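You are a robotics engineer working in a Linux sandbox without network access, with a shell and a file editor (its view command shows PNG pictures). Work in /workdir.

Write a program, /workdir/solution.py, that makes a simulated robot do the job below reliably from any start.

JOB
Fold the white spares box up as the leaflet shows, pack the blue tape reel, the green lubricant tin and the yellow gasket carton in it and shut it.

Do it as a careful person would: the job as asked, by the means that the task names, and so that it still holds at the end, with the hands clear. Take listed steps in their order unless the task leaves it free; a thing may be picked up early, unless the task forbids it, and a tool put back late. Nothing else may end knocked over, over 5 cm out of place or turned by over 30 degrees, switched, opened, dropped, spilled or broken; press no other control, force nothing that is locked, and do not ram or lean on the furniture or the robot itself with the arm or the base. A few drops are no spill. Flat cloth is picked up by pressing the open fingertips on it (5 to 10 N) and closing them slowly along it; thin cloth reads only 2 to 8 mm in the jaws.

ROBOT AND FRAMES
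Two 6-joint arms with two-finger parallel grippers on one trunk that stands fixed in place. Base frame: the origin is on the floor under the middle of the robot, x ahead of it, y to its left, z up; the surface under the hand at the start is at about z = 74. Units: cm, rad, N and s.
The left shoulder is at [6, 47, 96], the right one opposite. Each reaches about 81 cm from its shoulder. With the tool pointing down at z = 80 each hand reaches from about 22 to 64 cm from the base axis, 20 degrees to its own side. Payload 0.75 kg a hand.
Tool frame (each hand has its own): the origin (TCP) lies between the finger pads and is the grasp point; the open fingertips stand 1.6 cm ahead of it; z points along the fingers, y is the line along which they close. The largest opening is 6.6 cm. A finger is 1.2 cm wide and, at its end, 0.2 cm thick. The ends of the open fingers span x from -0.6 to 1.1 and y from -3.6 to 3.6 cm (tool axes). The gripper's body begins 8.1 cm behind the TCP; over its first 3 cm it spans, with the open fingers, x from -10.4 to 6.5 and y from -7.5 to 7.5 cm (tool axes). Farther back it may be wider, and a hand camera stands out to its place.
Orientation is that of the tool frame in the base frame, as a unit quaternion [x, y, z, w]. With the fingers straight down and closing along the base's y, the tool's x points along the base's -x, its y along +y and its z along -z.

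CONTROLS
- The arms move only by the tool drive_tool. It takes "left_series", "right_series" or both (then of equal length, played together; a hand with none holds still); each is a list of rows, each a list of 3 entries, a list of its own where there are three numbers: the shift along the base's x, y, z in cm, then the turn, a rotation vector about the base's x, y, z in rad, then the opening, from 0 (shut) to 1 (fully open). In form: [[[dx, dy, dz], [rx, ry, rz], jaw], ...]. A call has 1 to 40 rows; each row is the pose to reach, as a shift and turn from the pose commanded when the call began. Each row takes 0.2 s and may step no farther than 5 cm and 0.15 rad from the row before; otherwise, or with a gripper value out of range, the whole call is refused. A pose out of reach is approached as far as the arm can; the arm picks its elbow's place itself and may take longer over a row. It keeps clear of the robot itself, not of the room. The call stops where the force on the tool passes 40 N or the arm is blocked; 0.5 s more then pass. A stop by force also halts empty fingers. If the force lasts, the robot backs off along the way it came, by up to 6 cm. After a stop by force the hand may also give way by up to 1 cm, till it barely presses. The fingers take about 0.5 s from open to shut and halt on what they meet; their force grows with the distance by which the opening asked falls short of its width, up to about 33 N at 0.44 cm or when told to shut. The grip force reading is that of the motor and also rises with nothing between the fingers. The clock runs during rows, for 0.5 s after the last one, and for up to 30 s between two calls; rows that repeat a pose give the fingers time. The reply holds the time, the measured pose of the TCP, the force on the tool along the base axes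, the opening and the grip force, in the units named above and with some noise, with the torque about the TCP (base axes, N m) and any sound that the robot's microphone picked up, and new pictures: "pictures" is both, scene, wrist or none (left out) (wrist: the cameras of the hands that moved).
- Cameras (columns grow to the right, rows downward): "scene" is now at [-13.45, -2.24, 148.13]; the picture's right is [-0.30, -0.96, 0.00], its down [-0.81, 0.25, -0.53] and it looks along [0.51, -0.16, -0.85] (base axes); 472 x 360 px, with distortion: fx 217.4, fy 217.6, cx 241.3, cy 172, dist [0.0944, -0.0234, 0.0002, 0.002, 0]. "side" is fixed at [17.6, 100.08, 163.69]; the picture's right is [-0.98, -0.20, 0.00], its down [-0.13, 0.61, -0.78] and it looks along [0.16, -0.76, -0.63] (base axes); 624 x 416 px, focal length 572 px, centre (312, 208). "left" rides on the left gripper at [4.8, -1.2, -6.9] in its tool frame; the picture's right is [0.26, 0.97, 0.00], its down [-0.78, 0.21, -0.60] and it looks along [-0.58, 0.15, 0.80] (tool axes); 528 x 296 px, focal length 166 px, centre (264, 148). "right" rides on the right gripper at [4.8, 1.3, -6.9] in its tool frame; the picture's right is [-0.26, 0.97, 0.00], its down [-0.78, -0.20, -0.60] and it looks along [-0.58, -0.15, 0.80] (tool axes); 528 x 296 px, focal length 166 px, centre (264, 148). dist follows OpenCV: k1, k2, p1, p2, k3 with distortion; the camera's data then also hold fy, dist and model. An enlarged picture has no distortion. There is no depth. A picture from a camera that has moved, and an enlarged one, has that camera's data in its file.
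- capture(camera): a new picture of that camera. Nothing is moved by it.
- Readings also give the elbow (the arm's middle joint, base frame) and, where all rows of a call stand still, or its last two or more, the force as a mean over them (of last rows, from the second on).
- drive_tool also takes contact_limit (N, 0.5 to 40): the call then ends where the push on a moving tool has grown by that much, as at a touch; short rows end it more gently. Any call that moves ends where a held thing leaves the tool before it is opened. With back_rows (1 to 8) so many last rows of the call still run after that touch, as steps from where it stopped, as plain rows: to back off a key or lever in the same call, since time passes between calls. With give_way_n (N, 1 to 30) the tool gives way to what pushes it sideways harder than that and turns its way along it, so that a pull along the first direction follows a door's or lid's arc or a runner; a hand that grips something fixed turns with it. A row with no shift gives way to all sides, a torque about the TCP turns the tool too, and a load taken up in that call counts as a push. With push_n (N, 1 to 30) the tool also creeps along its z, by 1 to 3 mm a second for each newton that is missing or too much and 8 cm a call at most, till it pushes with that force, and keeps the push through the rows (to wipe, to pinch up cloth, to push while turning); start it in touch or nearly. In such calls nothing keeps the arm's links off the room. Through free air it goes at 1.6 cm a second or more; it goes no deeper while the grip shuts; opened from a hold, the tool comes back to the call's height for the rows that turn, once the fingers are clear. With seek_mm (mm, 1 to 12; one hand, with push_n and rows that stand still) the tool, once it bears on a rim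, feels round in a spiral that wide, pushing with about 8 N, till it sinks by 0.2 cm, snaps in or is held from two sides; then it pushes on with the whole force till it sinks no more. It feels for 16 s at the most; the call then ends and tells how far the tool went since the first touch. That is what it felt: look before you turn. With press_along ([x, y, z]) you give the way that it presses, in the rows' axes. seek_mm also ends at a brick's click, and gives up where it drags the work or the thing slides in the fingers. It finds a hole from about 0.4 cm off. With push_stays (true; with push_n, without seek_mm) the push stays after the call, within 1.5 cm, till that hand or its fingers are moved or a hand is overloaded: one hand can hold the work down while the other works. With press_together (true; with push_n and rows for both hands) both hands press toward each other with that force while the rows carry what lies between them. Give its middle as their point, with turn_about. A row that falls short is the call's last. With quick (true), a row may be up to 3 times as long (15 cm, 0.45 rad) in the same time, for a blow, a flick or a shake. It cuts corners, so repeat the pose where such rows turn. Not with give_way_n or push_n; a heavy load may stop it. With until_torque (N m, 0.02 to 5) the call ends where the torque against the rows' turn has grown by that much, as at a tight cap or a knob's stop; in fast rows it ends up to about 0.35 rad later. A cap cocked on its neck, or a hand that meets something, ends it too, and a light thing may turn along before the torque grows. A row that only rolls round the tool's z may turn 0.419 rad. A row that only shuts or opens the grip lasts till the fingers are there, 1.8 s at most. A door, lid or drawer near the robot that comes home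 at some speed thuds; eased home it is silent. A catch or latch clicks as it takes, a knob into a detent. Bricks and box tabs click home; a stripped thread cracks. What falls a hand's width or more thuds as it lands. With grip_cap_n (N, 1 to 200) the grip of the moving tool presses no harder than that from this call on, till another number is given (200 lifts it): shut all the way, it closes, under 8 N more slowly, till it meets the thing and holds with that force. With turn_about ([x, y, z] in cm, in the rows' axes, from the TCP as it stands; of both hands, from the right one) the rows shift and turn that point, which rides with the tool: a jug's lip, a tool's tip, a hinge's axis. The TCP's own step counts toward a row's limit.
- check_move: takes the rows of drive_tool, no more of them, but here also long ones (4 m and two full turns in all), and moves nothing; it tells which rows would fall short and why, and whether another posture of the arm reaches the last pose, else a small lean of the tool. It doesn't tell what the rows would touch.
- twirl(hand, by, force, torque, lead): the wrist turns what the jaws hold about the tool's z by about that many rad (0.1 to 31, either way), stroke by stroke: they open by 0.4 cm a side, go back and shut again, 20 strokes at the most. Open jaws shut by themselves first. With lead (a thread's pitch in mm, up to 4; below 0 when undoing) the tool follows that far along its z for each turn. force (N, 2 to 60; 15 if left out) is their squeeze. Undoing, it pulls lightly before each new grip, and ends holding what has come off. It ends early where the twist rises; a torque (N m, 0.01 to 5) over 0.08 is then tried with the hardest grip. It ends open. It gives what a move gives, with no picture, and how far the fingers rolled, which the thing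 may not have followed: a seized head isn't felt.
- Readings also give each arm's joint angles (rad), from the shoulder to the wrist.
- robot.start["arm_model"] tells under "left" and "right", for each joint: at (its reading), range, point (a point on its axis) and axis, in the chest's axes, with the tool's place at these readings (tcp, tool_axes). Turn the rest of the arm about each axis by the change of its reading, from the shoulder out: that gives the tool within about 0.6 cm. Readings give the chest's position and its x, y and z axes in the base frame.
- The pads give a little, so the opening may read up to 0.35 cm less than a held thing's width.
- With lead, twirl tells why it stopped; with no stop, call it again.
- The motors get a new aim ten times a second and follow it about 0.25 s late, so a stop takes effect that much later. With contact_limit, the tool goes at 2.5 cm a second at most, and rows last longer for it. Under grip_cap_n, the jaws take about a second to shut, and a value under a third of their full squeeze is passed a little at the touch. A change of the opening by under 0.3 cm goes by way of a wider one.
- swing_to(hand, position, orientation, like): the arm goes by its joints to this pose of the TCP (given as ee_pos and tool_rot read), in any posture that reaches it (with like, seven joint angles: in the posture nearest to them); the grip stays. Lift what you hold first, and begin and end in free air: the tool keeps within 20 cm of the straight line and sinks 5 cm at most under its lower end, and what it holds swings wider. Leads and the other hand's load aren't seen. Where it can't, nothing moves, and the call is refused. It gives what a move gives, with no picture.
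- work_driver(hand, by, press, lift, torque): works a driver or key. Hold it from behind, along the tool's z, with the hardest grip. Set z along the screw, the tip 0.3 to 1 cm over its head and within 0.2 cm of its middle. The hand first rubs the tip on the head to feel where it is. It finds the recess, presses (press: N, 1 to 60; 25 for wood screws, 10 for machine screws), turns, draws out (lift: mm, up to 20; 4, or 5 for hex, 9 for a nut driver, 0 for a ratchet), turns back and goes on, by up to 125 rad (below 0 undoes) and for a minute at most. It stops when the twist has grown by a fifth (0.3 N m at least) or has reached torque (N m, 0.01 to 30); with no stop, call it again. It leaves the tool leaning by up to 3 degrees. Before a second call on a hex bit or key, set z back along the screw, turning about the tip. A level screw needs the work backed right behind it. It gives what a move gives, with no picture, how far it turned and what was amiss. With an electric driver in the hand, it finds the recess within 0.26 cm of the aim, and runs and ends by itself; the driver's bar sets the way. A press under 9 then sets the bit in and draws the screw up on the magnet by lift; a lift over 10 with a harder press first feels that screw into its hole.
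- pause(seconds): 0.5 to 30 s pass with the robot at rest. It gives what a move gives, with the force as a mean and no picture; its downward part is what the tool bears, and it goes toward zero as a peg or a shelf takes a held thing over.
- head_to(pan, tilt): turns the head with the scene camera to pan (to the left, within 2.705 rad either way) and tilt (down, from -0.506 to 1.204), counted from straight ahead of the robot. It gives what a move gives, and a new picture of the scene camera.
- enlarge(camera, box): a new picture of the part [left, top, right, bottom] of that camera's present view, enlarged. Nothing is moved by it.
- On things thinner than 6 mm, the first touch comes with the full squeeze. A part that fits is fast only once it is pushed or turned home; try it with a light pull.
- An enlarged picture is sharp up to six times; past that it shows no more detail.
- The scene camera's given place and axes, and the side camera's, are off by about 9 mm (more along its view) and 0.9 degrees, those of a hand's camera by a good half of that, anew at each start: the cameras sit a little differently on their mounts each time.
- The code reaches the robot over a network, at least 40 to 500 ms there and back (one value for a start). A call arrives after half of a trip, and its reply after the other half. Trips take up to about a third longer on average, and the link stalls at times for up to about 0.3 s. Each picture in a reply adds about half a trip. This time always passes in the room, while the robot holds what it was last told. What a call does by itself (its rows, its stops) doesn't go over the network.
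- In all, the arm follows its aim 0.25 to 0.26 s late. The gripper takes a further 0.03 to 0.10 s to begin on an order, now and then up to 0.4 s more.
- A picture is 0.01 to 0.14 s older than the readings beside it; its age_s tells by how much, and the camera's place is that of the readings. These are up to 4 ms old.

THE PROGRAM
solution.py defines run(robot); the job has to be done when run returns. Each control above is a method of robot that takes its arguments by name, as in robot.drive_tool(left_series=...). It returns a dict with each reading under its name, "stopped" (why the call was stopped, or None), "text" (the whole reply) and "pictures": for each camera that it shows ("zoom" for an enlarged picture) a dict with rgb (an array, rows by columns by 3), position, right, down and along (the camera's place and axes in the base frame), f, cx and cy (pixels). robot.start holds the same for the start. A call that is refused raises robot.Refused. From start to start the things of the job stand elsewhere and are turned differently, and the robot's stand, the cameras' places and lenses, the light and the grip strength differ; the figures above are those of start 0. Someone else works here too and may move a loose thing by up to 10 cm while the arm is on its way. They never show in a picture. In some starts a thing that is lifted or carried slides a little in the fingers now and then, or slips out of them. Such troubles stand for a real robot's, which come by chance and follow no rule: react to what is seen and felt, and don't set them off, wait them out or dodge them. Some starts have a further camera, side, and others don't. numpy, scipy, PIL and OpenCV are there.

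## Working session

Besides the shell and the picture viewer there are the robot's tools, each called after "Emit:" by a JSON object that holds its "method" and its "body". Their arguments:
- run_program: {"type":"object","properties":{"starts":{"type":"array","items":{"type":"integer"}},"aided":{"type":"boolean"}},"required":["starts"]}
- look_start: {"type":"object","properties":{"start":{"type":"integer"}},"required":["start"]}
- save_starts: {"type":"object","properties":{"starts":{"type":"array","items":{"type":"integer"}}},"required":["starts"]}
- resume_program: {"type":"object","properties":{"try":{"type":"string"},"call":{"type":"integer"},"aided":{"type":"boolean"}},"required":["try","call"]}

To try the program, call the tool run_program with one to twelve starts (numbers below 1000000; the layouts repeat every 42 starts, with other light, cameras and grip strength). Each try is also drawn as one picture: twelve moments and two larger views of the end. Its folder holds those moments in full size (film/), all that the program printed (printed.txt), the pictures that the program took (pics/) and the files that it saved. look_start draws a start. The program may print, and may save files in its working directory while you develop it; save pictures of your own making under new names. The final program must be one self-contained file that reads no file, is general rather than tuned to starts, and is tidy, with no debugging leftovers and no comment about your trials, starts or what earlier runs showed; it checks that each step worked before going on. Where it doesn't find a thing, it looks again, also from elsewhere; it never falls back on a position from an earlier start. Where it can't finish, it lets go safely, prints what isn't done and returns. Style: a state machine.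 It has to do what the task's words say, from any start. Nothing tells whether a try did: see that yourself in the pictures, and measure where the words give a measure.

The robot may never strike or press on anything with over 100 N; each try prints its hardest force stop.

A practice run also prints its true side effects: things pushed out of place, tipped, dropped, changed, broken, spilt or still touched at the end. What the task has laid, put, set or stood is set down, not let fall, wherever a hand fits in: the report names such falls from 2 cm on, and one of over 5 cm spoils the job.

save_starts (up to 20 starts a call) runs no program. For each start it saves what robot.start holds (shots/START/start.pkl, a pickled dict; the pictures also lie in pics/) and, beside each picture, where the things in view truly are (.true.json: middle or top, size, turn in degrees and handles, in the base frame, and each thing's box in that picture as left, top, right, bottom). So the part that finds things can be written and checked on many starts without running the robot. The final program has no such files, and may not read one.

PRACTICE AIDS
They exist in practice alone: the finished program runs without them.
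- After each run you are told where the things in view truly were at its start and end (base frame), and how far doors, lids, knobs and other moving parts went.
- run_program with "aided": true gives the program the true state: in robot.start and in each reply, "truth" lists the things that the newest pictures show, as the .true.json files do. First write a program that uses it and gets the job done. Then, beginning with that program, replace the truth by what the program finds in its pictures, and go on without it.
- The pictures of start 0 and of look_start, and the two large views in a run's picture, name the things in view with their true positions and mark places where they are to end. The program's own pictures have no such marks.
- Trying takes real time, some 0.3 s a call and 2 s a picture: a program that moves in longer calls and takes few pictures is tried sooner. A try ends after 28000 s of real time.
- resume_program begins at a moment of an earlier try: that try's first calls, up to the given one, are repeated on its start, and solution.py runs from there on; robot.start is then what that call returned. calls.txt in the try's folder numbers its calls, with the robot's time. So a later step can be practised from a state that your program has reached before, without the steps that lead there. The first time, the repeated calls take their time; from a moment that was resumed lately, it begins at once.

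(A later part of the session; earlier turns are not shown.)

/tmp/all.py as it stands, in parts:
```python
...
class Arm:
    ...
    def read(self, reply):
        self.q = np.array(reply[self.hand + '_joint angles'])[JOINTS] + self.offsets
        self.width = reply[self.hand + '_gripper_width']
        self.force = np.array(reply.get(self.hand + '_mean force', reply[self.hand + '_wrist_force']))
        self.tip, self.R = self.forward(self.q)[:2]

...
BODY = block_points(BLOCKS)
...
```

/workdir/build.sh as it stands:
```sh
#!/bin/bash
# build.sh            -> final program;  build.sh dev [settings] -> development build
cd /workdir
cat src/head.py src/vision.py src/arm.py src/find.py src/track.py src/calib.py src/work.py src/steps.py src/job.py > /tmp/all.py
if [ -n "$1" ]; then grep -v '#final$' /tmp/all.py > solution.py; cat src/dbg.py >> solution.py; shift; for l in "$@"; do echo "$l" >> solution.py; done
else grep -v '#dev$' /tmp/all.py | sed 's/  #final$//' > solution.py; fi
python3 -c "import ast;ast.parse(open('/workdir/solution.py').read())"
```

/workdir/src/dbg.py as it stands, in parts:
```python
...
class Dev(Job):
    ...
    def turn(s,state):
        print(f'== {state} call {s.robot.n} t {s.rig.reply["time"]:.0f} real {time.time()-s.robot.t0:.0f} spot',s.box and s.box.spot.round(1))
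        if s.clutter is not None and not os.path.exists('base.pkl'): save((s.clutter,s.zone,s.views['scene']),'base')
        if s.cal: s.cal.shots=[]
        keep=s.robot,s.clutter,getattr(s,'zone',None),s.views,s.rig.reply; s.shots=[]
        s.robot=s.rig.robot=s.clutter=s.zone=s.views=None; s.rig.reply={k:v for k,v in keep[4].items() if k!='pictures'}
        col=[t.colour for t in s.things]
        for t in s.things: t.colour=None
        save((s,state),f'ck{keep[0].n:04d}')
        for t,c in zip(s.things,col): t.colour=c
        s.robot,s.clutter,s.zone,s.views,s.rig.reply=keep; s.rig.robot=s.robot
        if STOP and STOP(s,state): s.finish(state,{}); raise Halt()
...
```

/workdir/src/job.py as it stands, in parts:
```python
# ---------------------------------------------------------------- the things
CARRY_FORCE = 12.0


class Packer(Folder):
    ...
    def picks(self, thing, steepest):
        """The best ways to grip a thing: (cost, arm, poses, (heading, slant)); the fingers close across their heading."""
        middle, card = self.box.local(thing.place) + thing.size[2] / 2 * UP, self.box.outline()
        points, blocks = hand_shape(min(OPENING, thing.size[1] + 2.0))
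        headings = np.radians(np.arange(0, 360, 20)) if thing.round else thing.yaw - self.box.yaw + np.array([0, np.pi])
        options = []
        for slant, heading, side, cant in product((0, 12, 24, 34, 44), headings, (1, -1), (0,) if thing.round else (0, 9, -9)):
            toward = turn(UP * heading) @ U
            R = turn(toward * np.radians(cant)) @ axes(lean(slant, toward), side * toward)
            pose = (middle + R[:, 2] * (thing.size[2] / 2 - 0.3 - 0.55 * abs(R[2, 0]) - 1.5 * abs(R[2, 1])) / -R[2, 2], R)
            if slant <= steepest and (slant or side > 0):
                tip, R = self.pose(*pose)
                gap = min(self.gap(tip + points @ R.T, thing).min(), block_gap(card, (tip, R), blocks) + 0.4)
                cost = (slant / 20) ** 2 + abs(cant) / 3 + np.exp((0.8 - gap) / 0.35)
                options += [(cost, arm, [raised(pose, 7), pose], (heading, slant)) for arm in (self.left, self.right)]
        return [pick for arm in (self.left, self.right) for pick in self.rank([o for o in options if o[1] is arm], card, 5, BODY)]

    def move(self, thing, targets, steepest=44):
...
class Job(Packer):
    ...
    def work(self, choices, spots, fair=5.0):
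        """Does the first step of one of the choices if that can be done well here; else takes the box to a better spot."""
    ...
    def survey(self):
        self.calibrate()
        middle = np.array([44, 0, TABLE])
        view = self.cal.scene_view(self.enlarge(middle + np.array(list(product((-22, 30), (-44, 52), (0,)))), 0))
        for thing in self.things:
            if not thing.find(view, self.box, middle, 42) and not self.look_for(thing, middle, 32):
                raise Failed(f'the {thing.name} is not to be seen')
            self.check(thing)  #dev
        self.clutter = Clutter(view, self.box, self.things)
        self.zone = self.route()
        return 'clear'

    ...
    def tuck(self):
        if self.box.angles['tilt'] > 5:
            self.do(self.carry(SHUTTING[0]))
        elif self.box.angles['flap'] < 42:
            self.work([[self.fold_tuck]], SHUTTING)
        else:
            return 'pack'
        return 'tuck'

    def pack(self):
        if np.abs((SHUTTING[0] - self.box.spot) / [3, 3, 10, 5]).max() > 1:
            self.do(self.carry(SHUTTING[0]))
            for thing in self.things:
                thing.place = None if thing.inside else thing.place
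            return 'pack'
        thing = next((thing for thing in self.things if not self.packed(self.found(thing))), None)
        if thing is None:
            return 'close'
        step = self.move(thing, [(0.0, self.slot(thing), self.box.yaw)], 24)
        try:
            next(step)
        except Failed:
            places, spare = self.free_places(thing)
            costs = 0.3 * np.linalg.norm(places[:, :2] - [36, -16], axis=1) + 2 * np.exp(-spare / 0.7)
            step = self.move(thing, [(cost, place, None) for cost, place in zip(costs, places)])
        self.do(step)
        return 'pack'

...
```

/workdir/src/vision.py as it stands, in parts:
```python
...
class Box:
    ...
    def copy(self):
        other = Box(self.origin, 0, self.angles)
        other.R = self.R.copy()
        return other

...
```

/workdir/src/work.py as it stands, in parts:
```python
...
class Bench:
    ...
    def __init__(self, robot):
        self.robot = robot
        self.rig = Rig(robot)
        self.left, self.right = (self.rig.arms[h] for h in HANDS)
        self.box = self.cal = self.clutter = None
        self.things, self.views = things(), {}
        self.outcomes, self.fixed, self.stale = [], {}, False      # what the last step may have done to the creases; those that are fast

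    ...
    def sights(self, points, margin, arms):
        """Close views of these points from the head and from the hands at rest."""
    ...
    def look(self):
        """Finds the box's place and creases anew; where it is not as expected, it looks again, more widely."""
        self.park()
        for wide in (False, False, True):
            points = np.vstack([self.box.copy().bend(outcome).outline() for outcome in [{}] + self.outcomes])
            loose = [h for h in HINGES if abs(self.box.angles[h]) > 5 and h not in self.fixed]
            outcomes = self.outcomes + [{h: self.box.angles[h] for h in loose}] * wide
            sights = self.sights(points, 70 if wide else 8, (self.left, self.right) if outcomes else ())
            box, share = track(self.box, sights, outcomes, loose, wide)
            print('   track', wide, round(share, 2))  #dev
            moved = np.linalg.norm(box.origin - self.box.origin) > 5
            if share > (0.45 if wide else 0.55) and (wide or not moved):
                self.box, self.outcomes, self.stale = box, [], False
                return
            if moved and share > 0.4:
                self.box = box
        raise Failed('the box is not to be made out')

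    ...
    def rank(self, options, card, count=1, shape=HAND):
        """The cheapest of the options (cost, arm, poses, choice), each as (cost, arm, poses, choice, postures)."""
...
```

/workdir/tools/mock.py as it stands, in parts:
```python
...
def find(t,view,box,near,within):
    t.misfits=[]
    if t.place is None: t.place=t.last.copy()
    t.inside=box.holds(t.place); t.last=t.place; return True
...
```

```bash
cd /workdir; sed -n 1,300p src/steps.py
```

```text
# ---------------------------------------------------------------- the folds
PIN_FORCE, PINCH_FORCE, HOLD_FORCE = 24.0, 15.0, 20.0
FEED = 0.22                      # the share of a crease's force that is pushed with before it is felt
CREASE_STIFFNESS = 0.035        # N cm for each degree of spring and each cm of crease


def spring(angle, rest=0.0):
    """By how many degrees a crease springs back from this angle."""
    return float(np.clip(angle - rest, 0, 7.6 + 0.39 * angle))


class Flap:
    """A panel to fold: the middle of its crease, the way out from there, its length and width, and its parent's normal."""

    def __init__(self, name, crease, out, length, width, up=UP):
        self.name, self.out, self.length, self.width, self.up = name, out, length, width, up
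        self.crease, self.along = np.array([*crease, CARD / 2][:3]), np.cross(up, out)

    def normal(self, angle):
        """The way in which its outer face is pushed to fold it."""
        return self.up * np.cos(np.radians(angle)) - self.out * np.sin(np.radians(angle))

    def face(self, angle, radius, offset=0.0, off=0.0):
        """A point of its outer face, or `off` that face."""
        return self.crease + offset * self.along + radius * self.normal(angle - 90) - (CARD / 2 + off) * self.normal(angle)

    def angle_at(self, point, off=0.0):
        """The angle at which the point lies so far off its outer face."""
        x, y = (point - self.crease) @ self.out, (point - self.crease) @ self.up
        return (np.degrees(np.arctan2(y, x) + np.arcsin(min((CARD / 2 + off) / np.hypot(x, y), 1))) + 90) % 360 - 90

    def push(self, angle, rest, radius):
        return self.normal(angle) * spring(angle, rest) * CREASE_STIFFNESS * self.width / radius


SIDES = [Flap('sideL', (-9.15, 0), -U, 4.37, 11.1), Flap('sideR', (9.15, 0), U, 4.37, 11.1)]
WINGS = [Flap('wingL', (-8.7, 16.7), -U, 3.55, 9.5), Flap('wingR', (8.7, 16.7), U, 3.55, 9.5)]
FRONT = Flap('inner', (0, -10.86), -V, 4.06, 17.6)
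CREASED, HALF_ROLLED, ROLLED = ({'front': wall, 'top': top, 'inner': inner} for wall, top, inner in ((22, 24, 13), (52, 55, 30), (89, 80, 99)))
SHUT = {'back': 87, 'lid': 92, 'flap': 86}


def on_front(wall, top, inner, radius):
    """A point of the inner panel's outer face, with the front's three creases at these angles."""
    return folded({'front': wall, 'top': top, 'inner': inner}, 'inner', 0, -10.88 - radius, 0)


def pressing(slope, force):
    return force * FRONT.normal(slope)


class Folder(Bench):
    """The folds. Each one first plans and yields its cost, so that it can be priced, and is carried out when it is run on."""

    def approach(self, arm, pose, width, back, near=0.9):
        """Brings the hand from afar to a pose, by way of the one `back`."""
        self.travel(arm, arm.posture(*self.pose(*back)), width)
        self.go(arm, (pose[0] + near * unit(back[0] - pose[0]), pose[1]), step=2)
        self.rig.settle(arm)
        if np.linalg.norm(arm.tip - arm.forward(arm.goal)[0]) > 0.9:
            raise Failed(f'the {arm.hand} hand does not get to its place')
        self.go(arm, pose)

    def lift(self, flap, offsets=(0, 2, -2)):
        """Bends a flap that lies flat up a little: one finger pins the card, the other grips the flap's edge and rises."""
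        opening = min(flap.length + 2.5, OPENING)
        tilt, top = -np.degrees(0.39 / opening), 30
        options = []
        for offset in offsets:
            pin = flap.crease + offset * flap.along - (opening - flap.length - 0.6) * flap.out + CARD / 2 * UP
            for arm, side, sway in product((self.left, self.right), (1, -1), (0, 7, -7)):
                first, last = (finger_at(pin, straddle(flap.out, t, side, sway), -side, w) for t, w in ((tilt, opening), (top, opening - 1)))
                options.append((0.1 * abs(offset) + 0.5 * abs(sway), arm, [raised(first, 6), first, last], (pin, side, sway)))
        cost, arm, poses, (pin, side, sway), _ = self.only(self.rank(options, self.box.outline()), 'lift the ' + flap.name)
        yield cost
        print('   lift', flap.name, arm.hand, round(cost, 1), pin, side, sway)  #dev
        self.outcomes = [{flap.name: 12}]

        def pivot(moves, asked, **options):
            return self.trace(arm, [finger_at(pin, straddle(flap.out, t, side, sway), -side, w) for t, w in moves], asked, **options)

        self.park(self.other(arm))
        self.approach(arm, poses[1], opening, poses[0])
        self.bear(arm, -PIN_FORCE * UP)
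        self.log(arm)  #dev
        for _ in range(4):
            drop = (self.tip(arm, -side) - self.tip(arm, side))[2]
            if 0.28 < drop < 0.39:
                break
            tilt += np.clip((drop - 0.33) * 14, -2.5, 2.5)
            pivot([(tilt, opening)], opening)
        self.log(arm)  #dev
        self.rig.grip(arm, 0, hold=0, grip_cap_n=PINCH_FORCE)
        self.log(arm)  #dev
        pin[:2], arm.pushing = self.tip(arm, -side)[:2], -side
        pivot([(t, arm.width) for t in np.linspace(tilt, 0, 10)], 0)
        self.log(arm)  #dev
        for tilt, less in ((8, 0), (19, 0), (top, 4)):
            arm.push = self.box.R @ ((less - PIN_FORCE) * UP)
            pivot([(tilt, arm.width - 0.05)], 0, step=0.6)
            self.log(arm); self.peek(flap.crease, 8)  #dev
            if arm.width < flap.length - 0.6:
                break
        self.rig.anchor(arm)
        pin[:2] = self.tip(arm, -side)[:2]
        pivot([(tilt, w) for w in np.linspace(arm.width, OPENING, 4)[1:]], np.linspace(arm.width, OPENING, 4)[1:], pushes=-4 * UP)
        self.leave(arm)

    def only(self, ranked, what):
        if not ranked:
            raise Failed(f'no hand can reach to {what}')
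        return ranked[0]

    def pair(self, options, width, holds_of, card, what, together=None):
        """The best way to work with one hand while the other one holds the card down on one of the places."""
        holds, solved, best = {}, {}, (TOO_DEAR,)
        for cost, arm, poses, choice, path in self.rank(options, card, 6):
            other, order = self.other(arm), poses[:together]
            if other not in holds:
                holds[other] = holds_of(other, card)
            for number, (hold_cost, hold, opening, finger) in enumerate(holds[other]):
                if cost + hold_cost > best[0]:
                    break
                least = 2.0 - 0.5 * np.log(best[0] - cost - hold_cost)
                tight = next((i for i, pose in enumerate(order) if hand_gap(pose, width, hold[1], opening) < least), None)
                if tight is not None:
                    order.insert(0, order.pop(tight))
                    continue
                if (other, number) not in solved:
                    solved[other, number] = self.arm_cost(other, hold)
                more, postures = solved[other, number]
                if cost + hold_cost + more < best[0]:
                    gap = min(self.arm_gap(arm, q, width, postures[1], opening) for q in path[:together])
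                    total = cost + hold_cost + more + np.exp((2.0 - gap) / 0.5)
                    if total < best[0]:
                        best = (total, arm, poses, choice, (hold, opening, finger), cost, hold_cost + more, gap)
        if len(best) == 1:
            raise Failed(f'the two hands cannot reach to {what}')
        yield best[0]
        print('   pair', what, best[1].hand, np.round([best[0], *best[5:]], 1), np.round(best[3], 2), 'hold', best[4][0][1][0], best[4][0][1][1][:, 2], best[4][1])  #dev
        return best[1:5]

    def holds_on(self, places):
        return lambda arm, card: self.holds(arm, places, card)

    def holds(self, arm, places, card):
        """The ways to set both fingertips down side by side around one of the places: (cost, poses, opening)."""
        options, standing = [], card[card[:, 2] > self.box.origin[2] + 0.9]
        for cost, place in places:
            reach = self.box.R.T @ unit((self.box.world(place) - arm.points[0]) * [1, 1, 0])
            for slant, swing, side in product((10, 22, 32, 42), np.linspace(-1.2, 1.2, 7), (1, -1)):
                toward = turn(UP * swing) @ reach
                pose = (place + 0.15 * UP, axes(lean(slant, toward), side * toward))
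                for width in (5.0, 3.0, 1.0):
                    if block_gap(standing, self.pose(*pose), finger_blocks(width)) > 0.6:
                        options.append((cost + (slant / 45) ** 2 + 0.4 * (5 - width) + self.hand_cost([pose], card),
                                        [back_off(raised(pose, 3), 4), pose], width, 0))
                        break
        return sorted(options, key=lambda o: o[0])

    def hold(self, arm, poses, width, finger, against):
        """Presses the card onto the table, and a little against the way in which it will be pushed."""
        self.approach(arm, poses[1], width, poses[0])
        self.bear(arm, -HOLD_FORCE * UP - against, finger)

    def sweep(self, arm, flap, end, R, radius, offset=0.0, finger=0, width=OPENING, stride=16):
        """Pushes a panel round its crease, each stride from where the fingertip has got to; returns the angle reached."""
        def off(angle):
            return 0.0 if finger else 0.55 * abs(flap.normal(angle) @ R[:, 0]) + 0.2 * abs(flap.normal(angle) @ R[:, 1])

        rest, arm.pushing, share = self.box.angles[flap.name], finger, FEED
        angle = flap.angle_at(self.tip(arm, finger))
        for _ in range(40):
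            tip = self.tip(arm, finger)
            out = np.linalg.norm(np.cross(tip - flap.crease, flap.along))
            print(f'[{flap.angle_at(tip, off(angle)):.0f} r{out:.1f} {share:.1f}]', end='')  #dev
            if out > flap.length + 0.3:
                break
            gain, angle = flap.angle_at(tip, off(angle)) - angle, flap.angle_at(tip, off(angle))
            if angle > end - 3:
                self.rig.take(self.robot.pause(seconds=5))
                self.log(arm); self.peek(flap.crease)  #dev
                break
            share = np.clip(share + 0.006 * (0.8 * (aim - angle + gain) - gain), 0.1, 1.6) if _ else share
            aim = angle + np.clip(0.6 * (end - angle), 5, stride)
            self.rig.anchor(arm)
            if self.trace(arm, [finger_at(flap.face(aim, radius, offset, off(aim)), R, finger, width)], width, share * flap.push(aim, rest, radius)):
                break
        self.rig.anchor(arm)
        back = [finger_at(flap.face(a, radius, offset, off(a)), R, finger, width) for a in np.linspace(angle, 0.5 * angle, 5)[1:]]
        if out < flap.length + 0.3:
            self.trace(arm, back, pushes=np.outer([0.5, 0.2, 0, 0], share * flap.push(angle, rest, radius)), step=1.5)
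        return angle

    def fold(self, flap, angle, places, width=OPENING, offsets=(0, 2, -2)):
        """Scoops a lifted flap up with one finger and pushes it over to this angle."""
        start, slant, radius = max(self.box.angles[flap.name], 8), 45, flap.length - 1.1

        def stroke(offset, side, swing):
            R = straddle(flap.out, -slant, side, 0, swing)
            points = [flap.face(a, flap.length, offset) + 1.1 * R[:, 2] for a in np.linspace(min(start, 90 - slant), 90 - slant, 4)]
            points[0][2] = max(points[0][2], 0.3)
            entry = np.r_[(flap.face(min(start, 90 - slant), flap.length, offset) + flap.out)[:2], points[0][2]]
            return ([finger_at(p, R, side) for p in [entry + 5 * UP, entry] + points]
                    + [finger_at(flap.face(a, radius, offset), R, side, width) for a in (90, angle)])

        options = [(0.1 * abs(offset) + (swing / 20) ** 2, arm, [stroke(offset, side, swing)[i] for i in (0, 1, 5, 6, 7)], (offset, side, swing))
                   for offset, arm, side, swing in product(offsets, (self.left, self.right), (1, -1), (0, 15, -15, 30, -30))]
        card = np.vstack([self.box.outline(**{flap.name: a}) for a in (start, 90, angle)])
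        arm, _, (offset, side, swing), hold = yield from self.pair(options, width, self.holds_on(places), card, 'fold the ' + flap.name)
        other, poses = self.other(arm), stroke(offset, side, swing)
        self.outcomes = [{flap.name: 0.6 * angle, **{ear: -38 for ear in HINGES if PANELS[ear][0] == flap.name}}]
        self.park(arm)
        self.hold(other, *hold, -3 * flap.out)
        self.approach(arm, poses[1], OPENING, poses[0])
        arm.pushing = side
        self.trace(arm, poses[2:6], pushes=FEED * np.array([flap.push(a, start, radius) for a in np.linspace(start, 90 - slant, 4)]))
        self.sweep(arm, flap, angle, poses[0][1], radius, offset, side, width)
        self.leave(arm)
        self.leave(other)

    def fold_side(self, flap):
        places = [(0.05 * (6 + u), flap.out * u + v * V + CARD * UP) for u in (-5, -2.5, 0) for v in (-3, 0, 3)]
        return self.fold(flap, 156, places)

    def fold_wing(self, flap):
        """Folds a wing flat onto the lid, which lies on the table."""
        places = [(0.1 * abs(d - 6), flap.crease - d * flap.out + a * flap.along + CARD / 2 * UP) for d in (5, 8, 11) for a in (-2, 1)]
        return self.fold(flap, 160, places, offsets=(0,))

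    def fold_tuck(self, angle=88):
        """Grips the tuck flap, with the lid in the air, and twists it round its crease; the lid is lowered meanwhile."""
        def grasp(back, flap, finger, sway):
            F, t = panel_frames({'back': back, 'lid': self.box.angles['lid'], 'flap': flap})['flap']
            z = F @ [np.sin(sway), -np.cos(sway), 0]
            return F @ [0, 22.1, CARD / 2] + t, np.c_[np.cross(finger * F[:, 2], z), finger * F[:, 2], z]

        def stroke(lowered, finger, sway, count):
            stops = np.linspace([back, start], [back - lowered, angle], count + 1)
            return [back_off(grasp(back, start, finger, sway), 5)] + [grasp(*stop, finger, sway) for stop in stops] + [grasp(back, 0.6 * angle, finger, sway)]

        back, start = self.box.angles['back'], self.box.angles['flap']
        options = [(4 * sway ** 2 + abs(lowered - 10) / 10, arm, stroke(lowered, finger, sway, 3), (lowered, finger, sway))
                   for arm, lowered, finger, sway in product((self.left, self.right), (0, 10, 20), (1, -1), (0, 0.25, -0.25))]
        cost, arm, _, choice, _ = self.only(self.rank(options, self.box.outline()), 'fold the tuck flap')
        yield cost
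        print('   tuck', arm.hand, round(cost, 1), choice)  #dev
        poses = stroke(*choice, 12)
        self.outcomes = [{'flap': 0.6 * angle, 'lid': 2}]
        self.park(self.other(arm))
        self.approach(arm, poses[1], 4.5, poses[0], near=3)
        self.rig.grip(arm, 0, grip_cap_n=200)
        for part in (poses[2:6], poses[6:10], poses[10:-1]):
            self.rig.anchor(arm)
            self.trace(arm, part)
            self.log(arm); self.peek((0, 10, 6))  #dev
        self.rig.take(self.robot.pause(seconds=4))
        self.rig.anchor(arm)
        self.go(arm, poses[-1], step=1.5)
        self.rig.grip(arm, 3.0)
        self.leave(arm)

    def press(self, place, force, what, outcomes):
        """Presses down on a place near the front wall with the shut fingertips."""
        options = [((slant / 20) ** 2 + 0.2 * abs(offset), arm, [raised(pose, 5), pose], None)
                   for arm, offset, slant, side in product((self.left, self.right), (0, 3, -3), (0, 12, -12, 24, -24), (1, -1))
                   for pose in [(place + offset * U, straddle(U, slant, side))]]
        cost, arm, poses, _, _ = self.only(self.rank(options, self.box.outline()), what)
        yield cost
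        self.outcomes = outcomes
        self.park(self.other(arm))
        self.approach(arm, poses[1], 0, poses[0])
        for share in (0.4, 0.7, 1.0):
            self.rig.anchor(arm)
            self.bear(arm, -share * force * UP, hold=2)
            self.log(arm); self.peek(place, 12)  #dev
        self.leave(arm)

    def seat(self):
        """Presses the top of the rolled front wall down, so that its tabs go into their slots."""
        return self.press(np.array([0, -5.5, 4.8]), 24, 'press the front wall home', [HALF_ROLLED])

    def fold_ear(self, name, angle=166):
        """Grips an ear of a standing side from above and twists it round its crease."""
        su, sv = (1 if name[-1] == 'R' else -1), (1 if name[-2] == 'B' else -1)
        side, start = PANELS[name][0], self.box.angles[name]

        def grasp(wall, ear, finger, tilt):
            F, t = panel_frames({side: wall, name: ear})[name]
            z = F @ [-su * np.cos(tilt), np.sin(tilt), 0]
            return F @ [su * 11.5, sv * (9.45 - 0.25 * sv), CARD / 2] + t, np.c_[np.cross(finger * F[:, 2], z), finger * F[:, 2], z]

        def stroke(wall, finger, tilt, count):
            first = grasp(self.box.angles[side], start, finger, tilt)
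            return [back_off(first, 5), first] + [grasp(wall, a, finger, tilt) for a in np.linspace(start, angle, count + 1)[1:]]

        options = [(4 * tilt ** 2 + abs(wall - 88) / 8, arm, stroke(wall, finger, tilt, 4), (wall, finger, tilt))
                   for arm, wall, finger, tilt in product((self.left, self.right), (76, 82, 88), (1, -1), (0, 0.25, -0.25))]
```

```bash
cd /workdir; sed -n 300,590p src/steps.py
```

```text
                   for arm, wall, finger, tilt in product((self.left, self.right), (76, 82, 88), (1, -1), (0, 0.25, -0.25))]
        places = [(0.03 * (6 + su * u), np.array([u, v, CARD])) for u in (-su * 5, -su * 2.5, 0) for v in (-3, 0, 3)]
        arm, _, choice, hold = yield from self.pair(options, 2.5, self.holds_on(places), self.box.outline(), 'fold the ' + name)
        other, poses = self.other(arm), stroke(*choice, 12)
        self.outcomes = [{name: 86, side: 84}]
        self.park(arm)
        self.hold(other, *hold, 0 * U)
        self.approach(arm, poses[1], 2.5, poses[0], near=3)
        self.rig.grip(arm, 0, grip_cap_n=200)
        for part in (poses[2:6], poses[6:10], poses[10:]):
            self.rig.anchor(arm)
            self.trace(arm, part)
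        self.rig.take(self.robot.pause(seconds=4))
        self.peek()  #dev
        self.rig.anchor(arm)
        self.trace(arm, poses[-2:7:-1] + [grasp(self.box.angles[side], angle / 2, *choice[1:])], step=1.5)
        self.rig.grip(arm, 2.0)
        self.leave(arm)
        self.leave(other)

    def stroke(self, out, stops, holds, offsets, what, outcomes, keys, sways=(0, 8, -8, 16, -16), last=None, against=3, **angles):
        """Leads one hand through stops in the plane across a crease, while the other one holds the card."""
        def pose(stop, offset, side, sway):
            finger, place, slant, width, _ = stop
            return finger_at(place + offset * np.cross(UP, out), straddle(out, -slant, side, sway), finger * side, width)

        options = [(0.1 * abs(offset) + (sway / 15) ** 2, arm, [pose(stops[i], offset, side, sway) for i in (0, 1, *keys, -1)], (offset, side, sway))
                   for offset, arm, side, sway in product(offsets, (self.left, self.right), (1, -1), sways)]
        arm, poses, choice, hold = yield from self.pair(options, stops[keys[-1]][3], holds, self.box.outline(**angles), what, -1)
        other, side = self.other(arm), choice[1]
        self.outcomes = outcomes
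        self.park(arm)
        self.hold(other, *hold, -against * out)
        was = self.tip(other, hold[2])
        self.approach(arm, poses[1], stops[1][3], poses[0])
        self.rig.grip(arm, stops[1][3], grip_cap_n=200)
        for stop in stops[2:last]:
            self.box.origin[:2] += (self.box.R @ (self.tip(other, hold[2]) - was))[:2]
            self.rig.anchor(arm)
            arm.pushing = stop[0] * side
            if self.trace(arm, [pose(stop, *choice)], stop[3], stop[4]):
                raise Failed(f'it took too much force to {what}')
            print(np.array(stop[1][1:]).round(1), self.tip(arm, -side)[1:].round(1), self.tip(arm, side)[1:].round(1), (self.box.R.T @ arm.force).round(), end=''); self.peek((0, -6, 3), 12)  #dev
        return arm, lambda stop: pose(stop, *choice)

    def crease_front(self):
        """Scoops the front wall up against a finger of the holding hand and bends its inner panel over."""
        def holds(arm, card):
            options = []
            for u, tilt, side, sway in product((0, 1.2, -1.2), (30, 36, 42), (1, -1), (0, 10, -10, 20, -20)):
                pose = finger_at(np.array([u, -5.25, CARD + 0.1]), straddle(-V, tilt, side, sway), -side, 2.8)
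                options.append((0.1 * abs(tilt - 36) + (sway / 15) ** 2 + self.hand_cost([pose], card), [back_off(raised(pose, 3), 4), pose], 2.8, -side))
            return sorted(options, key=lambda o: o[0])

        edge = folded(self.box.angles, 'inner', 0, -14.92, 0)
        low = edge * [1, 1, 0] + max(0.45, edge[2] - 1.2) * UP
        stops = [(1, place, 45, OPENING, 0 * V) for place in (low - V + 6 * UP, low - V, low + 0.9 * V)]
        stops += [(1, on_front(wall, top, 20, radius), 45, width, pressing(wall + top + 20, force))
                  for wall, top, radius, width, force in ((5, 5, 2.7, OPENING, 1), (20, 10, 1.8, OPENING, 2), (42, 12, 1.0, 4.8, 3), (45, 30, 1.1, 4.8, 6),
                                                          (45, 50, 1.3, 4.8, 6), (45, 68, 1.6, 4.8, 5))]
        stops += [(1, on_front(30, 25, 15, 2.7), 45, OPENING, 0 * V)]
        arm, _ = yield from self.stroke(-V, stops, holds, (4, -4, 5.5, -5.5), 'crease the front wall', [CREASED], (5, 8))
        self.leave(arm)
        self.leave(self.other(arm))

    def roll(self):
        """Pushes the front wall up, rolls its inner panel over the ears and pinches the two together."""
        def on_wall(angle, radius):
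            return folded({'front': angle}, 'front', 0, -5.91 - radius, 0)

        wall = self.box.angles['front']
        low = on_wall(wall, 3.4) * [1, 1, 0] + max(0.4, on_wall(wall, 3.4)[2] - 0.5) * UP
        entry = low - 3 * V
        stops = [(1, place, 45, OPENING, 0 * V) for place in (entry + 6 * UP - 3 * V, entry, low)]
        stops += [(1, on_wall(angle, 3.3), 45, OPENING, pressing(angle, 2)) for angle in (max(wall, 35), 60, 84)]
        stops += [(1, on_wall(45, 3.0), 45, OPENING, 0 * V), (1, np.array([0, -17.5, 3.0]), 45, OPENING, 0 * V)]
        top, inner = self.box.angles['top'], self.box.angles['inner']
        first = on_front(46, top, inner, 2.6)
        stops += [(-1, first - 2 * V, 50, 4.2, 0 * V), (-1, first, 50, 4.2, V)]
        stops += [(-1, on_front(*angles, 2.6), 50, 4.2, pressing(sum(angles), 3)) for angles in ((58, 38, 20), (70, 48, 28))]
        for angles, radius, height, down in (((80, 60, 35), 2.6, 2.6, 3), ((84, 85, 35), 2.8, 2.2, 4), ((87, 95, 48), 3.2, 1.8, 5)):
            place = on_front(*angles, radius)
            span = place - on_wall(angles[0], height)
            stops.append((-1, place, max(10, np.degrees(np.arctan2(span[2], span[1]))), np.linalg.norm(span), np.array([0, 0.5, -down])))
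        stops += [(-1, np.array([0, v, w]), slant, width, -down * UP) for v, w, slant, width, down in
                  ((-3.4, 1.45, 0, 2.65, 3), (-3.5, 1.2, -18, 3.5, 3), (-5.1, 1.6, -18, 1.9, 6))]
        places = [(0.6 * v + 0.3 * abs(u + 3), np.array([u, v, CARD])) for u in (-3, -1.5, 0) for v in (1, 2.2, 3.4)]
        arm, pose = yield from self.stroke(-V, stops, self.holds_on(places), (-3,), 'roll the front wall', [HALF_ROLLED, ROLLED], (5, 14, 12), (0, -6, 6), 15)
        self.rig.anchor(arm)
        self.rig.follow(arm, [arm.goal], push=np.zeros(3))
        self.leave(self.other(arm), 10)
        self.park(self.other(arm))
        for stop in stops[15:17]:
            self.rig.anchor(arm)
            self.trace(arm, [pose(stop)], stop[3], stop[4], hold=1)
            self.log(arm); self.peek((0, -6, 3), 12)  #dev
        self.bear(arm, -6 * UP)
        self.rig.grip(arm, 0, hold=12, grip_cap_n=200)
        self.log(arm); self.peek((0, -6, 3), 12)  #dev
        self.rig.anchor(arm)
        self.bear(arm, -15 * UP, hold=2)
        clicks = self.rig.clicks
        for force in (14, 9, 6):
            self.rig.grip(arm, 0, hold=3, grip_cap_n=force)
            self.log(arm); self.peek((0, -6, 3), 12)  #dev
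            if self.rig.clicks > clicks:
                break
        self.rig.anchor(arm)
        self.rig.follow(arm, [arm.goal], push=np.zeros(3), width=OPENING, hold=2)
        self.leave(arm)

    def shut(self):
        """One hand pushes the lid over and backs the box; the other holds the front wall, then tucks the flap in behind it."""
        def holds(arm, card):
            options = []
            for slant, swing, side in product((36, 44), (0, 0.25, -0.25), (1, -1)):
                toward = turn(UP * swing) @ V
                pose = (np.array([0, -5.2, 4.9]), axes(lean(slant, toward), side * toward))
                options.append((10 * swing ** 2 + self.hand_cost([pose], card), [back_off(raised(pose, 3), 4), pose], 0, 0))
            return sorted(options, key=lambda o: o[0])

        def pushing(back, lid, radius, force, width=0.0, off=0.0):
            normal = turn(U * np.radians(back + lid)) @ UP
            return -1, folded({'back': back, 'lid': lid}, 'lid', 0, 10.22 + radius, -off), 42, width, force * normal - 0.4 * force * UP * (back == 90)

        def backing(lid, gap=0.0):
            rise = np.radians(90 - lid)
            return -1, np.array([0, 1.25 + gap, 4.45 + (4.66 - gap) * np.tan(rise) + CARD / 2 / np.cos(rise)]), 42, OPENING, -1.0 * V - 2.0 * UP

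        def tucking(lid, angle, radius, off=0.0):
            F = turn(U * np.radians(90 + lid))
            flap = Flap('flap', folded({'back': 90, 'lid': lid}, 'lid', 0, 21.0), F @ V, 3.45, 16.4, F @ UP)
            off += 0.5 * abs(flap.normal(angle) @ R[:, 0])
            return (flap.face(angle, radius, 0, off), R), FEED * flap.push(angle, rest, radius)

        back, lid, rest = (self.box.angles[name] for name in ('back', 'lid', 'flap'))
        first = pushing(back, lid, 8.8, 0, 0, 1.8)
        stops = [(-1, first[1] + 5 * unit(V + UP), *first[2:]), first, pushing(max(back, 62), lid, 9, 0.5, 0, 0.3), pushing(78, lid, 9, 1)]
        stops += [pushing(90, max(angle, lid), *more) for angle, *more in ((3, 9, 1.5), (12, 8.5, 2), (22, 8, 2, 2), (35, 7.5, 2, 5))]
        stops += [backing(50, 0.5), backing(58), backing(68)]
        arm, pose = yield from self.stroke(V, stops, holds, (0,), 'shut the lid', [SHUT, {'back': 55, 'lid': 40}], (4, 8), (0, 8, -8), last=9, back=90, lid=80)
        other = self.other(arm)
        R = self.box.R.T @ other.forward(other.goal)[1]
        self.rig.anchor(other)
        self.go(other, (self.tip(other) + 0.6 * UP - 0.3 * V, None), (np.array([0, -10.5, 8.0]), R), push=np.zeros(3))
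        for stop in stops[9:]:
            self.rig.anchor(arm)
            self.trace(arm, [pose(stop)], stop[3], stop[4])
            self.log(arm); self.peek((0, 0, 3), 14)  #dev
        self.go(other, tucking(68, rest, 2.9, 2.5)[0], tucking(68, rest, 2.9, 0.6)[0])
        self.rig.settle(other)
        was = self.tip(arm)[1]
        for lid, angle, radius in ((68, (2 * rest + 90) / 3, 2.8), (68, (rest + 180) / 3, 2.7), (68, 92, 2.6), (68, 102, 2.5), (68, 102, 2.5), (72, 102, 2.4), (76, 100, 2.1)):
            self.box.origin += self.box.R @ V * max(0, self.tip(arm)[1] - was)
            self.rig.anchor(other)
            self.rig.anchor(arm)
            place, push = tucking(lid, angle, radius)
            self.together((other, place, push), (arm, pose(backing(lid)), backing(lid)[4]))
            self.log(arm); self.log(other); self.peek((0, 0, 3), 14)  #dev
        self.rig.anchor(other)
        self.go(other, (self.tip(other) - 2 * V + 0.3 * UP, None), push=np.zeros(3))
        self.peek((0, 0, 3), 14)  #dev
        for lid in (82, 87, 91, 91):
            self.rig.anchor(arm)
            self.trace(arm, [pose(backing(lid, 0.2))], OPENING, -4 * UP)
            self.log(arm); self.peek((0, 0, 3), 14)  #dev
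        self.leave(other)
        self.leave(arm)

    def wall_grasps(self):
        """The ways to grip a standing wall over its top edge: (cost, pose with the tray flat on the table)."""
        for (name, su), v, finger, tilt in product((('sideL', -1), ('sideR', 1)), (2.5, 0, -2), (1, -1), (0, 0.3, -0.3, 0.55, -0.55)):
            if self.box.angles[name] > 55 and self.box.angles['front'] < 85:
                F, t = panel_frames({name: self.box.angles[name]})[name]
                z = F @ [-su * np.cos(tilt), np.sin(tilt), 0]
                yield (0.15 * abs(v - 2.5) + 2 * tilt ** 2,
                       (F @ [su * 11.2, v, CARD / 2] + t, np.c_[np.cross(finger * F[:, 2], z), finger * F[:, 2], z]))
        if self.box.angles['front'] > 85:
            for u, finger, sway in product((0, 4, -4), (1, -1), (0, 15, -15, 30, -30)):
                yield 0.1 * abs(u) + (sway / 25) ** 2, (np.array([u, -5.58, 2.0]), straddle(V, 0, finger, sway))

    def held_at(self, grasp, spot, ahead=0.0, height=0.0):
        """Where a grasp on the tray is with the box at this spot; the hand may tilt `ahead` of the tray."""
        F, t = panel_frames({'tilt': spot[3]})['base']
        there = self.box.at(*spot)
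        return (self.box.local(there.world(F @ grasp[0] + t)) + height * UP,
                self.box.R.T @ there.R @ turn(-U * np.radians(spot[3] + ahead)) @ grasp[1])

    def take_wall(self, ways, what):
        """Grips a wall so that the box can be led along one of the ways: (cost, [(spot, ahead), ...])."""
        options = [(cost + more, arm, [back_off(self.held_at(grasp, self.box.spot), 5), self.held_at(grasp, self.box.spot)]
                    + [self.held_at(grasp, *stop) for stop in way], (grasp, way))
                   for (cost, grasp), arm, (more, way) in product(self.wall_grasps(), (self.left, self.right), ways)]
        cost, arm, poses, (grasp, way), _ = self.only(self.rank(options, np.zeros((1, 3))), what)
        yield cost
        print('   ', what, arm.hand, round(cost, 1), grasp[0], grasp[1][:, 2], way[-1])  #dev
        self.park(self.other(arm))
        self.approach(arm, poses[1], 3.0, poses[0], near=3)
        self.rig.grip(arm, 0, grip_cap_n=200)
        self.log(arm)  #dev
        return arm, grasp, way

    def let_go(self, arm, grasp, tilt):
        """Takes the box's place from the hand that holds it, and leaves it."""
        self.rig.settle(arm, 0.2, 2)
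        self.log(arm)  #dev
        F, t = panel_frames({'tilt': tilt})['base']
        across = arm.R @ grasp[1].T @ U
        self.box.R = turn(UP * np.arctan2(across[1], across[0]))
        self.box.origin[:2] = (arm.tip - self.box.R @ (F @ grasp[0] + t))[:2]
        self.box.angles['tilt'] = tilt
        self.rig.grip(arm, 4.0)
        self.rig.move(arm, (arm.tip - 4.5 * arm.R[:, 2], None), step=2, push=np.zeros(3))

    def carry(self, spot):
        """Takes the box by a wall and slides it toward this spot, as far as one grip allows."""
        was = self.box.spot
        change = spot - was
        change[2] = (change[2] + 180) % 360 - 180

        def way(part, bend):
            return [(was + p * change * [1, 1, 1, 0] + [bend * np.sin(np.pi * p / part), 0, 0, min(1.0, 2 * p) * change[3]], 0, 0.5)
                    for p in np.linspace(0, part, 5)]

        ways = {(part, bend): 12 * (1 - part) - 0.2 * bend + min(10, self.card_cost(*(self.box.at(*s[0]) for s in way(part, bend)[1:-1])))
                for part, bend in product((1, 0.75, 0.5), (0, -3))}
        best = [min(((part, 0), (part, -3)), key=ways.get) for part in (1, 0.75, 0.5)]
        arm, grasp, stops = yield from self.take_wall([(ways[key], way(*key)) for key in best], 'carry the box')
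        stopped = self.go(arm, *[self.held_at(grasp, *stop) for stop in stops], self.held_at(grasp, stops[-1][0]), step=1.5)
        if stopped:
            self.rig.anchor(arm)
        self.let_go(arm, grasp, stops[-1][0][3])

    def raise_back(self):
        """Tips the tray over its back crease till the back wall is square to it; the box then rests on its lid."""
        def tipped(tilt, ahead=0.0):
            return np.r_[self.box.spot[:3], tilt], ahead

        slid = self.box.at(*self.box.world(3 * V)[:2], self.box.spot[2])
        way = [tipped(43, 17), tipped(70, 20), tipped(92, -2), tipped(50)]
        arm, grasp, _ = yield from self.take_wall([(self.card_cost(slid), way)], 'tip the box')
        self.outcomes = [{'back': 43}] + [HALF_ROLLED] * (not self.fixed)
        self.go(arm, self.held_at(grasp, *tipped(0), 0.3), step=1.5)
        for tilt, ahead, down, on in ((18, 12, 0, 0), (38, 20, 1, 0), (58, 28, 3, 0), (72, 18, 9, 2), (86, 4, 10, 2)):
            self.rig.anchor(arm)
            self.go(arm, self.held_at(grasp, *tipped(tilt, ahead)), push=self.box.R @ (on * V - down * UP), step=1.5)
            self.log(arm); self.peek((0, 8, 4))  #dev
        for _ in range(5):
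            if arm.width < 1.0:
                break
            self.rig.anchor(arm)
            self.go(arm, (self.tip(arm) + V, self.held_at(grasp, *tipped(90))[1]))
            self.log(arm); self.peek((0, 8, 4))  #dev
        self.rig.take(self.robot.pause(seconds=4))
        self.rig.anchor(arm)
        self.go(arm, self.held_at(grasp, *tipped(75, 8)), push=np.zeros(3), step=1.5)
        self.go(arm, self.held_at(grasp, *tipped(50)), step=1.5)
        self.box.angles['back'] = 50
        self.let_go(arm, grasp, 50)

    def drag(self, spot):
        """Slides the blank, pressing on its base, so that its middle comes to this spot."""
        way = self.box.R.T @ np.r_[spot[:2] - self.box.origin[:2], 0]
        options = []
        for arm, u, slant, roll in product((self.left, self.right), (0, 4, -4), (0, 12, 24), np.radians(np.arange(0, 360, 45))):
            place = np.array([u, 3, CARD + 0.1])
            reach = self.box.R.T @ unit((self.box.world(place) - arm.points[0]) * [1, 1, 0])
            pose = (place, axes(lean(slant, reach), turn(UP * roll) @ reach))
            options.append((0.3 * abs(u) + (slant / 20) ** 2, arm, [raised(pose, 6), pose, (place + way, pose[1])], None))
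        cost, arm, poses, _, _ = self.only(self.rank(options, self.box.outline()), 'slide the blank')
        yield cost
        self.park(self.other(arm))
        self.approach(arm, poses[1], 0, poses[0])
        self.rig.bear(arm, -12 * UP)
        self.log(arm)  #dev
        way = self.box.R @ way
        start, goal = arm.tip, arm.tip + way
        for _ in range(20):
            left = (goal - arm.tip) * [1, 1, 0]
            if left @ unit(way) < 0.8:
                break
            self.rig.move(arm, (arm.tip + left * min(1, 4 / np.linalg.norm(left)), None), step=0.8, push=3 * unit(way) - 12 * UP)
        self.box.origin[:2] += (arm.tip - start)[:2]
        self.leave(arm)
```

```bash
cd /workdir; python3 - <<'EOF'
import re
p='src/job.py'; s=open(p).read()
s=s.replace("""        return [pick for arm in (self.left, self.right) for pick in self.rank([o for o in options if o[1] is arm], card, 5, BODY)]
""","""        return [pick for arm, slant in product((self.left, self.right), SLANTS)
                for pick in self.rank([o for o in options if o[1] is arm and o[3][1] == slant], card, 3, BODY)]
""")
s=s.replace("product((0, 12, 24, 34, 44), headings,","product(SLANTS, headings,")
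s=s.replace("CARRY_FORCE = 12.0\n","CARRY_FORCE = 12.0\nSLANTS = (0, 12, 24, 34, 44)\n")
s=s.replace("""            for thing in self.things:
                thing.place = None if thing.inside else thing.place
            return 'pack'
""","""            return 'pack'
        for thing in self.things:
            seen = copy(thing)
            if thing.inside and not seen.find(self.scene, self.box, self.box.origin, 10):
                thing.place = None
            elif thing.inside and (thing.place is None or np.linalg.norm(seen.place - thing.place) > 0.8):
                thing.place, thing.yaw, thing.inside = seen.place, seen.yaw, seen.inside
""")
s=s.replace("""            costs = 0.3 * np.linalg.norm(places[:, :2] - [36, -16], axis=1) + 2 * np.exp(-spare / 0.7)
""","""            costs = (0.3 * np.linalg.norm(places[:, :2] - [36, -16], axis=1) + 2 * np.exp(-spare / 0.7)
                     + 9 * (np.linalg.norm(places - thing.place, axis=1) < 4))
""")
open(p,'w').write(s)
p='src/work.py'; s=open(p).read()
s=s.replace("self.box, self.outcomes, self.stale = box, [], False\n                return","self.box, self.scene, self.outcomes, self.stale = box, sights[0].view, [], False\n                return")
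s=s.replace("self.box = self.cal = self.clutter = None","self.box = self.cal = self.clutter = self.scene = None")
open(p,'w').write(s)
EOF
cat tools/mock.py
```

```text
# offline run of the whole state machine with ideal physics
import sys,os,pickle,time
os.makedirs('/tmp/mock',exist_ok=True); os.chdir('/tmp/mock'); os.system('rm -f /tmp/mock/*.pkl')
exec(open('/workdir/solution.py').read())
def ld(f): return pickle.load(open(f,'rb'))
class Refused(Exception): pass
class Mock:
    Refused=Refused
    def __init__(s,n): s.start=ld(f'/workdir/shots/{n}/start.pkl'); s.job=None; s.t=0; s.widths={'left':6.6,'right':6.6}; s.grab=None
    def reply(s):
        r=dict(s.start); r['time']=s.t; r['stopped']=None; r['text']=''; r['truth']=[]
        for h,a in s.job.rig.arms.items():
            q=np.zeros(7); q[JOINTS]=a.goal-a.offsets; r[h+'_joint angles']=q; r[h+'_gripper_width']=max(a.jaw*6.6,s.grab or 0)
        r['pictures']={**s.start['pictures'],'zoom':s.start['pictures']['scene']}
        return r
    def drive_tool(s,**k):
        for h in HANDS:
            rows=k.get(h+'_series')
            if rows:
                assert 1<=len(rows)<=40
                p,R=np.zeros(3),np.eye(3)
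                for d,r,j in rows:
                    if np.linalg.norm(np.array(d)-p)>5 or np.linalg.norm(rotvec(turn(r)@R.T))>0.15: builtins.print('REFUSED',np.linalg.norm(np.array(d)-p),np.linalg.norm(rotvec(turn(r)@R.T)))
                    p,R=np.array(d),turn(r)
        s.t+=0.2*len(rows or k['left_series'])+0.9
        return s.reply()
    def pause(s,seconds): s.t+=seconds; return s.reply()
    def __getattr__(s,k): return lambda **a:{'pictures':s.reply()['pictures']} if k in('capture','enlarge') else s.reply()
def ideal(name,effect):
    f=getattr(Job,name)
    def g(s,*a,**k):
        if name=='move': s.robot.r.grab=None
        it=f(s,*a,**k); yield next(it)
        if name=='move': s.robot.r.grab=a[0].size[1]-0.1
        elif name in('lift',): s.robot.r.grab=a[0].length
        elif name in('raise_back',): s.robot.r.grab=1.2
        try:
            for _ in it: pass
        finally: s.robot.r.grab=None
        s.box.angles.update(effect(s,*a))
    setattr(Dev,name,g)
ideal('lift',lambda s,f,*a:{f.name:12}); ideal('fold_side',lambda s,f:{f.name:91}); ideal('fold_ear',lambda s,n:{n:95})
ideal('crease_front',lambda s:dict(front=24,top=35,inner=12)); ideal('roll',lambda s:dict(front=90,top=90,inner=90))
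ideal('raise_back',lambda s:dict(back=43,tilt=43)); ideal('fold_wing',lambda s,f:{f.name:94}); ideal('fold_tuck',lambda s:dict(flap=55)); ideal('seat',lambda s:setattr(s.rig,'clicks',2) or {})
ideal('shut',lambda s:dict(back=88,lid=92,flap=86)); ideal('move',lambda s,*a:{})
realfind=Thing.find
def find(t,view,box,near,within):
    t.misfits=[]
    if t.place is None: t.place=t.last.copy()
    t.inside=box.holds(t.place); t.last=t.place; return True
def look(s): s.park(); s.outcomes=[]; s.stale=False
Dev.look=look; Dev.check=lambda s,t:None
def play(n,base=None):
    robot=Mock(n)
    def begin_(r):
        register(); j=Dev(Tap(robot)); robot.job=j; j.shown={}; j.now={}
        if base is None:
            sc,z,T,*_=ld(f'/workdir/runs/078_start{n}/survey.pkl'); v=View(z); j.box,_=find_blank(v); fit(j.box,[v],(2,2,1e-3,1e-5,1e-5,0.1))
            for t in j.things: realfind(t,v,j.box,np.array([42,0.]),45)
            j.clutter=Clutter(v,j.box,j.things); j.views={'scene':v}
        else:
            b,_=ld(sorted(glob.glob(base+'/ck*.pkl'))[1]); j.clutter,_,sc=ld(base+'/base.pkl'); j.views={'scene':sc}; j.box=b.box
            for t,o in zip(j.things,b.things): t.place,t.yaw=o.place,o.yaw
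        for t in j.things: t.last=t.place
        j.zone=j.route(); j.cal=Calibration(j.rig,j.box,None); j.park(); Thing.find=find
        return j,'clear'
    globals()['begin']=begin_
    run(robot); builtins.print(n,'sim time',round(robot.t))
import glob
if __name__=='__main__':
    for n in sys.argv[1:]:
        if '_start' in n: play(int(n.split('start')[1])%42,'/workdir/runs/'+n)
        else: play(int(n))
```

```bash
cd /workdir; python3 - <<'EOF'
p='src/dbg.py'; s=open(p).read()
s=s.replace("s.views,s.rig.reply; s.shots=[]","s.views,s.rig.reply,s.scene; s.shots=[]")
s=s.replace("s.robot=s.rig.robot=s.clutter=s.zone=s.views=None;","s.robot=s.rig.robot=s.clutter=s.zone=s.views=s.scene=None;")
s=s.replace("s.robot,s.clutter,s.zone,s.views,s.rig.reply=keep;","s.robot,s.clutter,s.zone,s.views,s.rig.reply,s.scene=keep;")
open(p,'w').write(s)
EOF
./build.sh dev "VISION='rescue'"; export OMP_NUM_THREADS=1; time python3 tools/mock.py 082_start10; grep -E "==|Could|move " /tmp/mock/log.txt | tail -22 | cut -c1-170
```

```text
done real 72 clear3 sides7 ears6 crease4 front3 back3 wings6 tuck3 pack6 close2
10 sim time 1312
== back call 307 t 830 real 51 spot [ 33.   3. -30.  43.]
== wings call 307 t 830 real 51 spot [ 33.   3. -30.  43.]
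== wings call 315 t 848 real 53 spot [ 24.    7.5 -69.   43. ]
== wings call 327 t 881 real 54 spot [ 24.    7.5 -69.   43. ]
== wings call 352 t 948 real 57 spot [ 24.    7.5 -69.   43. ]
== wings call 364 t 982 real 59 spot [ 24.    7.5 -69.   43. ]
== wings call 387 t 1039 real 61 spot [ 24.    7.5 -69.   43. ]
== tuck call 387 t 1039 real 61 spot [ 24.    7.5 -69.   43. ]
== tuck call 395 t 1063 real 63 spot [ 32.2   3.4 -21.    0. ]
== tuck call 407 t 1094 real 64 spot [ 32.2   3.4 -21.    0. ]
== pack call 407 t 1094 real 64 spot [ 32.2   3.4 -21.    0. ]
== pack call 415 t 1118 real 66 spot [35.  2. -5.  0.]
   move blue tape reel right 0.5 [ 32.   -19.    73.98] -> [29.94  1.54 74.26] spin -1.4 [ 0.  0. -1.]
== pack call 429 t 1151 real 67 spot [35.  2. -5.  0.]
   move green lubricant tin right 1.3 [ 48.5  -16.    73.98] -> [34.25  4.87 74.26] spin -0.35 [ 0.2   0.05 -0.98]
== pack call 443 t 1184 real 68 spot [35.  2. -5.  0.]
   move yellow gasket carton right 11.6 [ 63.02 -13.06  73.98] -> [ 36.5  -16.    73.98] spin -0.44 [ 0.56 -0.13 -0.82]
== pack call 458 t 1221 real 70 spot [35.  2. -5.  0.]
   move yellow gasket carton right 1.0 [ 36.5  -16.    73.98] -> [39.28  0.42 74.26] spin 0.81 [ 0.13 -0.16 -0.98]
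== pack call 472 t 1250 real 70 spot [35.  2. -5.  0.]
== close call 472 t 1250 real 70 spot [35.  2. -5.  0.]
== close call 507 t 1312 real 72 spot [35.  2. -5.  0.]
real	1m12.599s
user	1m12.187s
sys	0m0.168s
```

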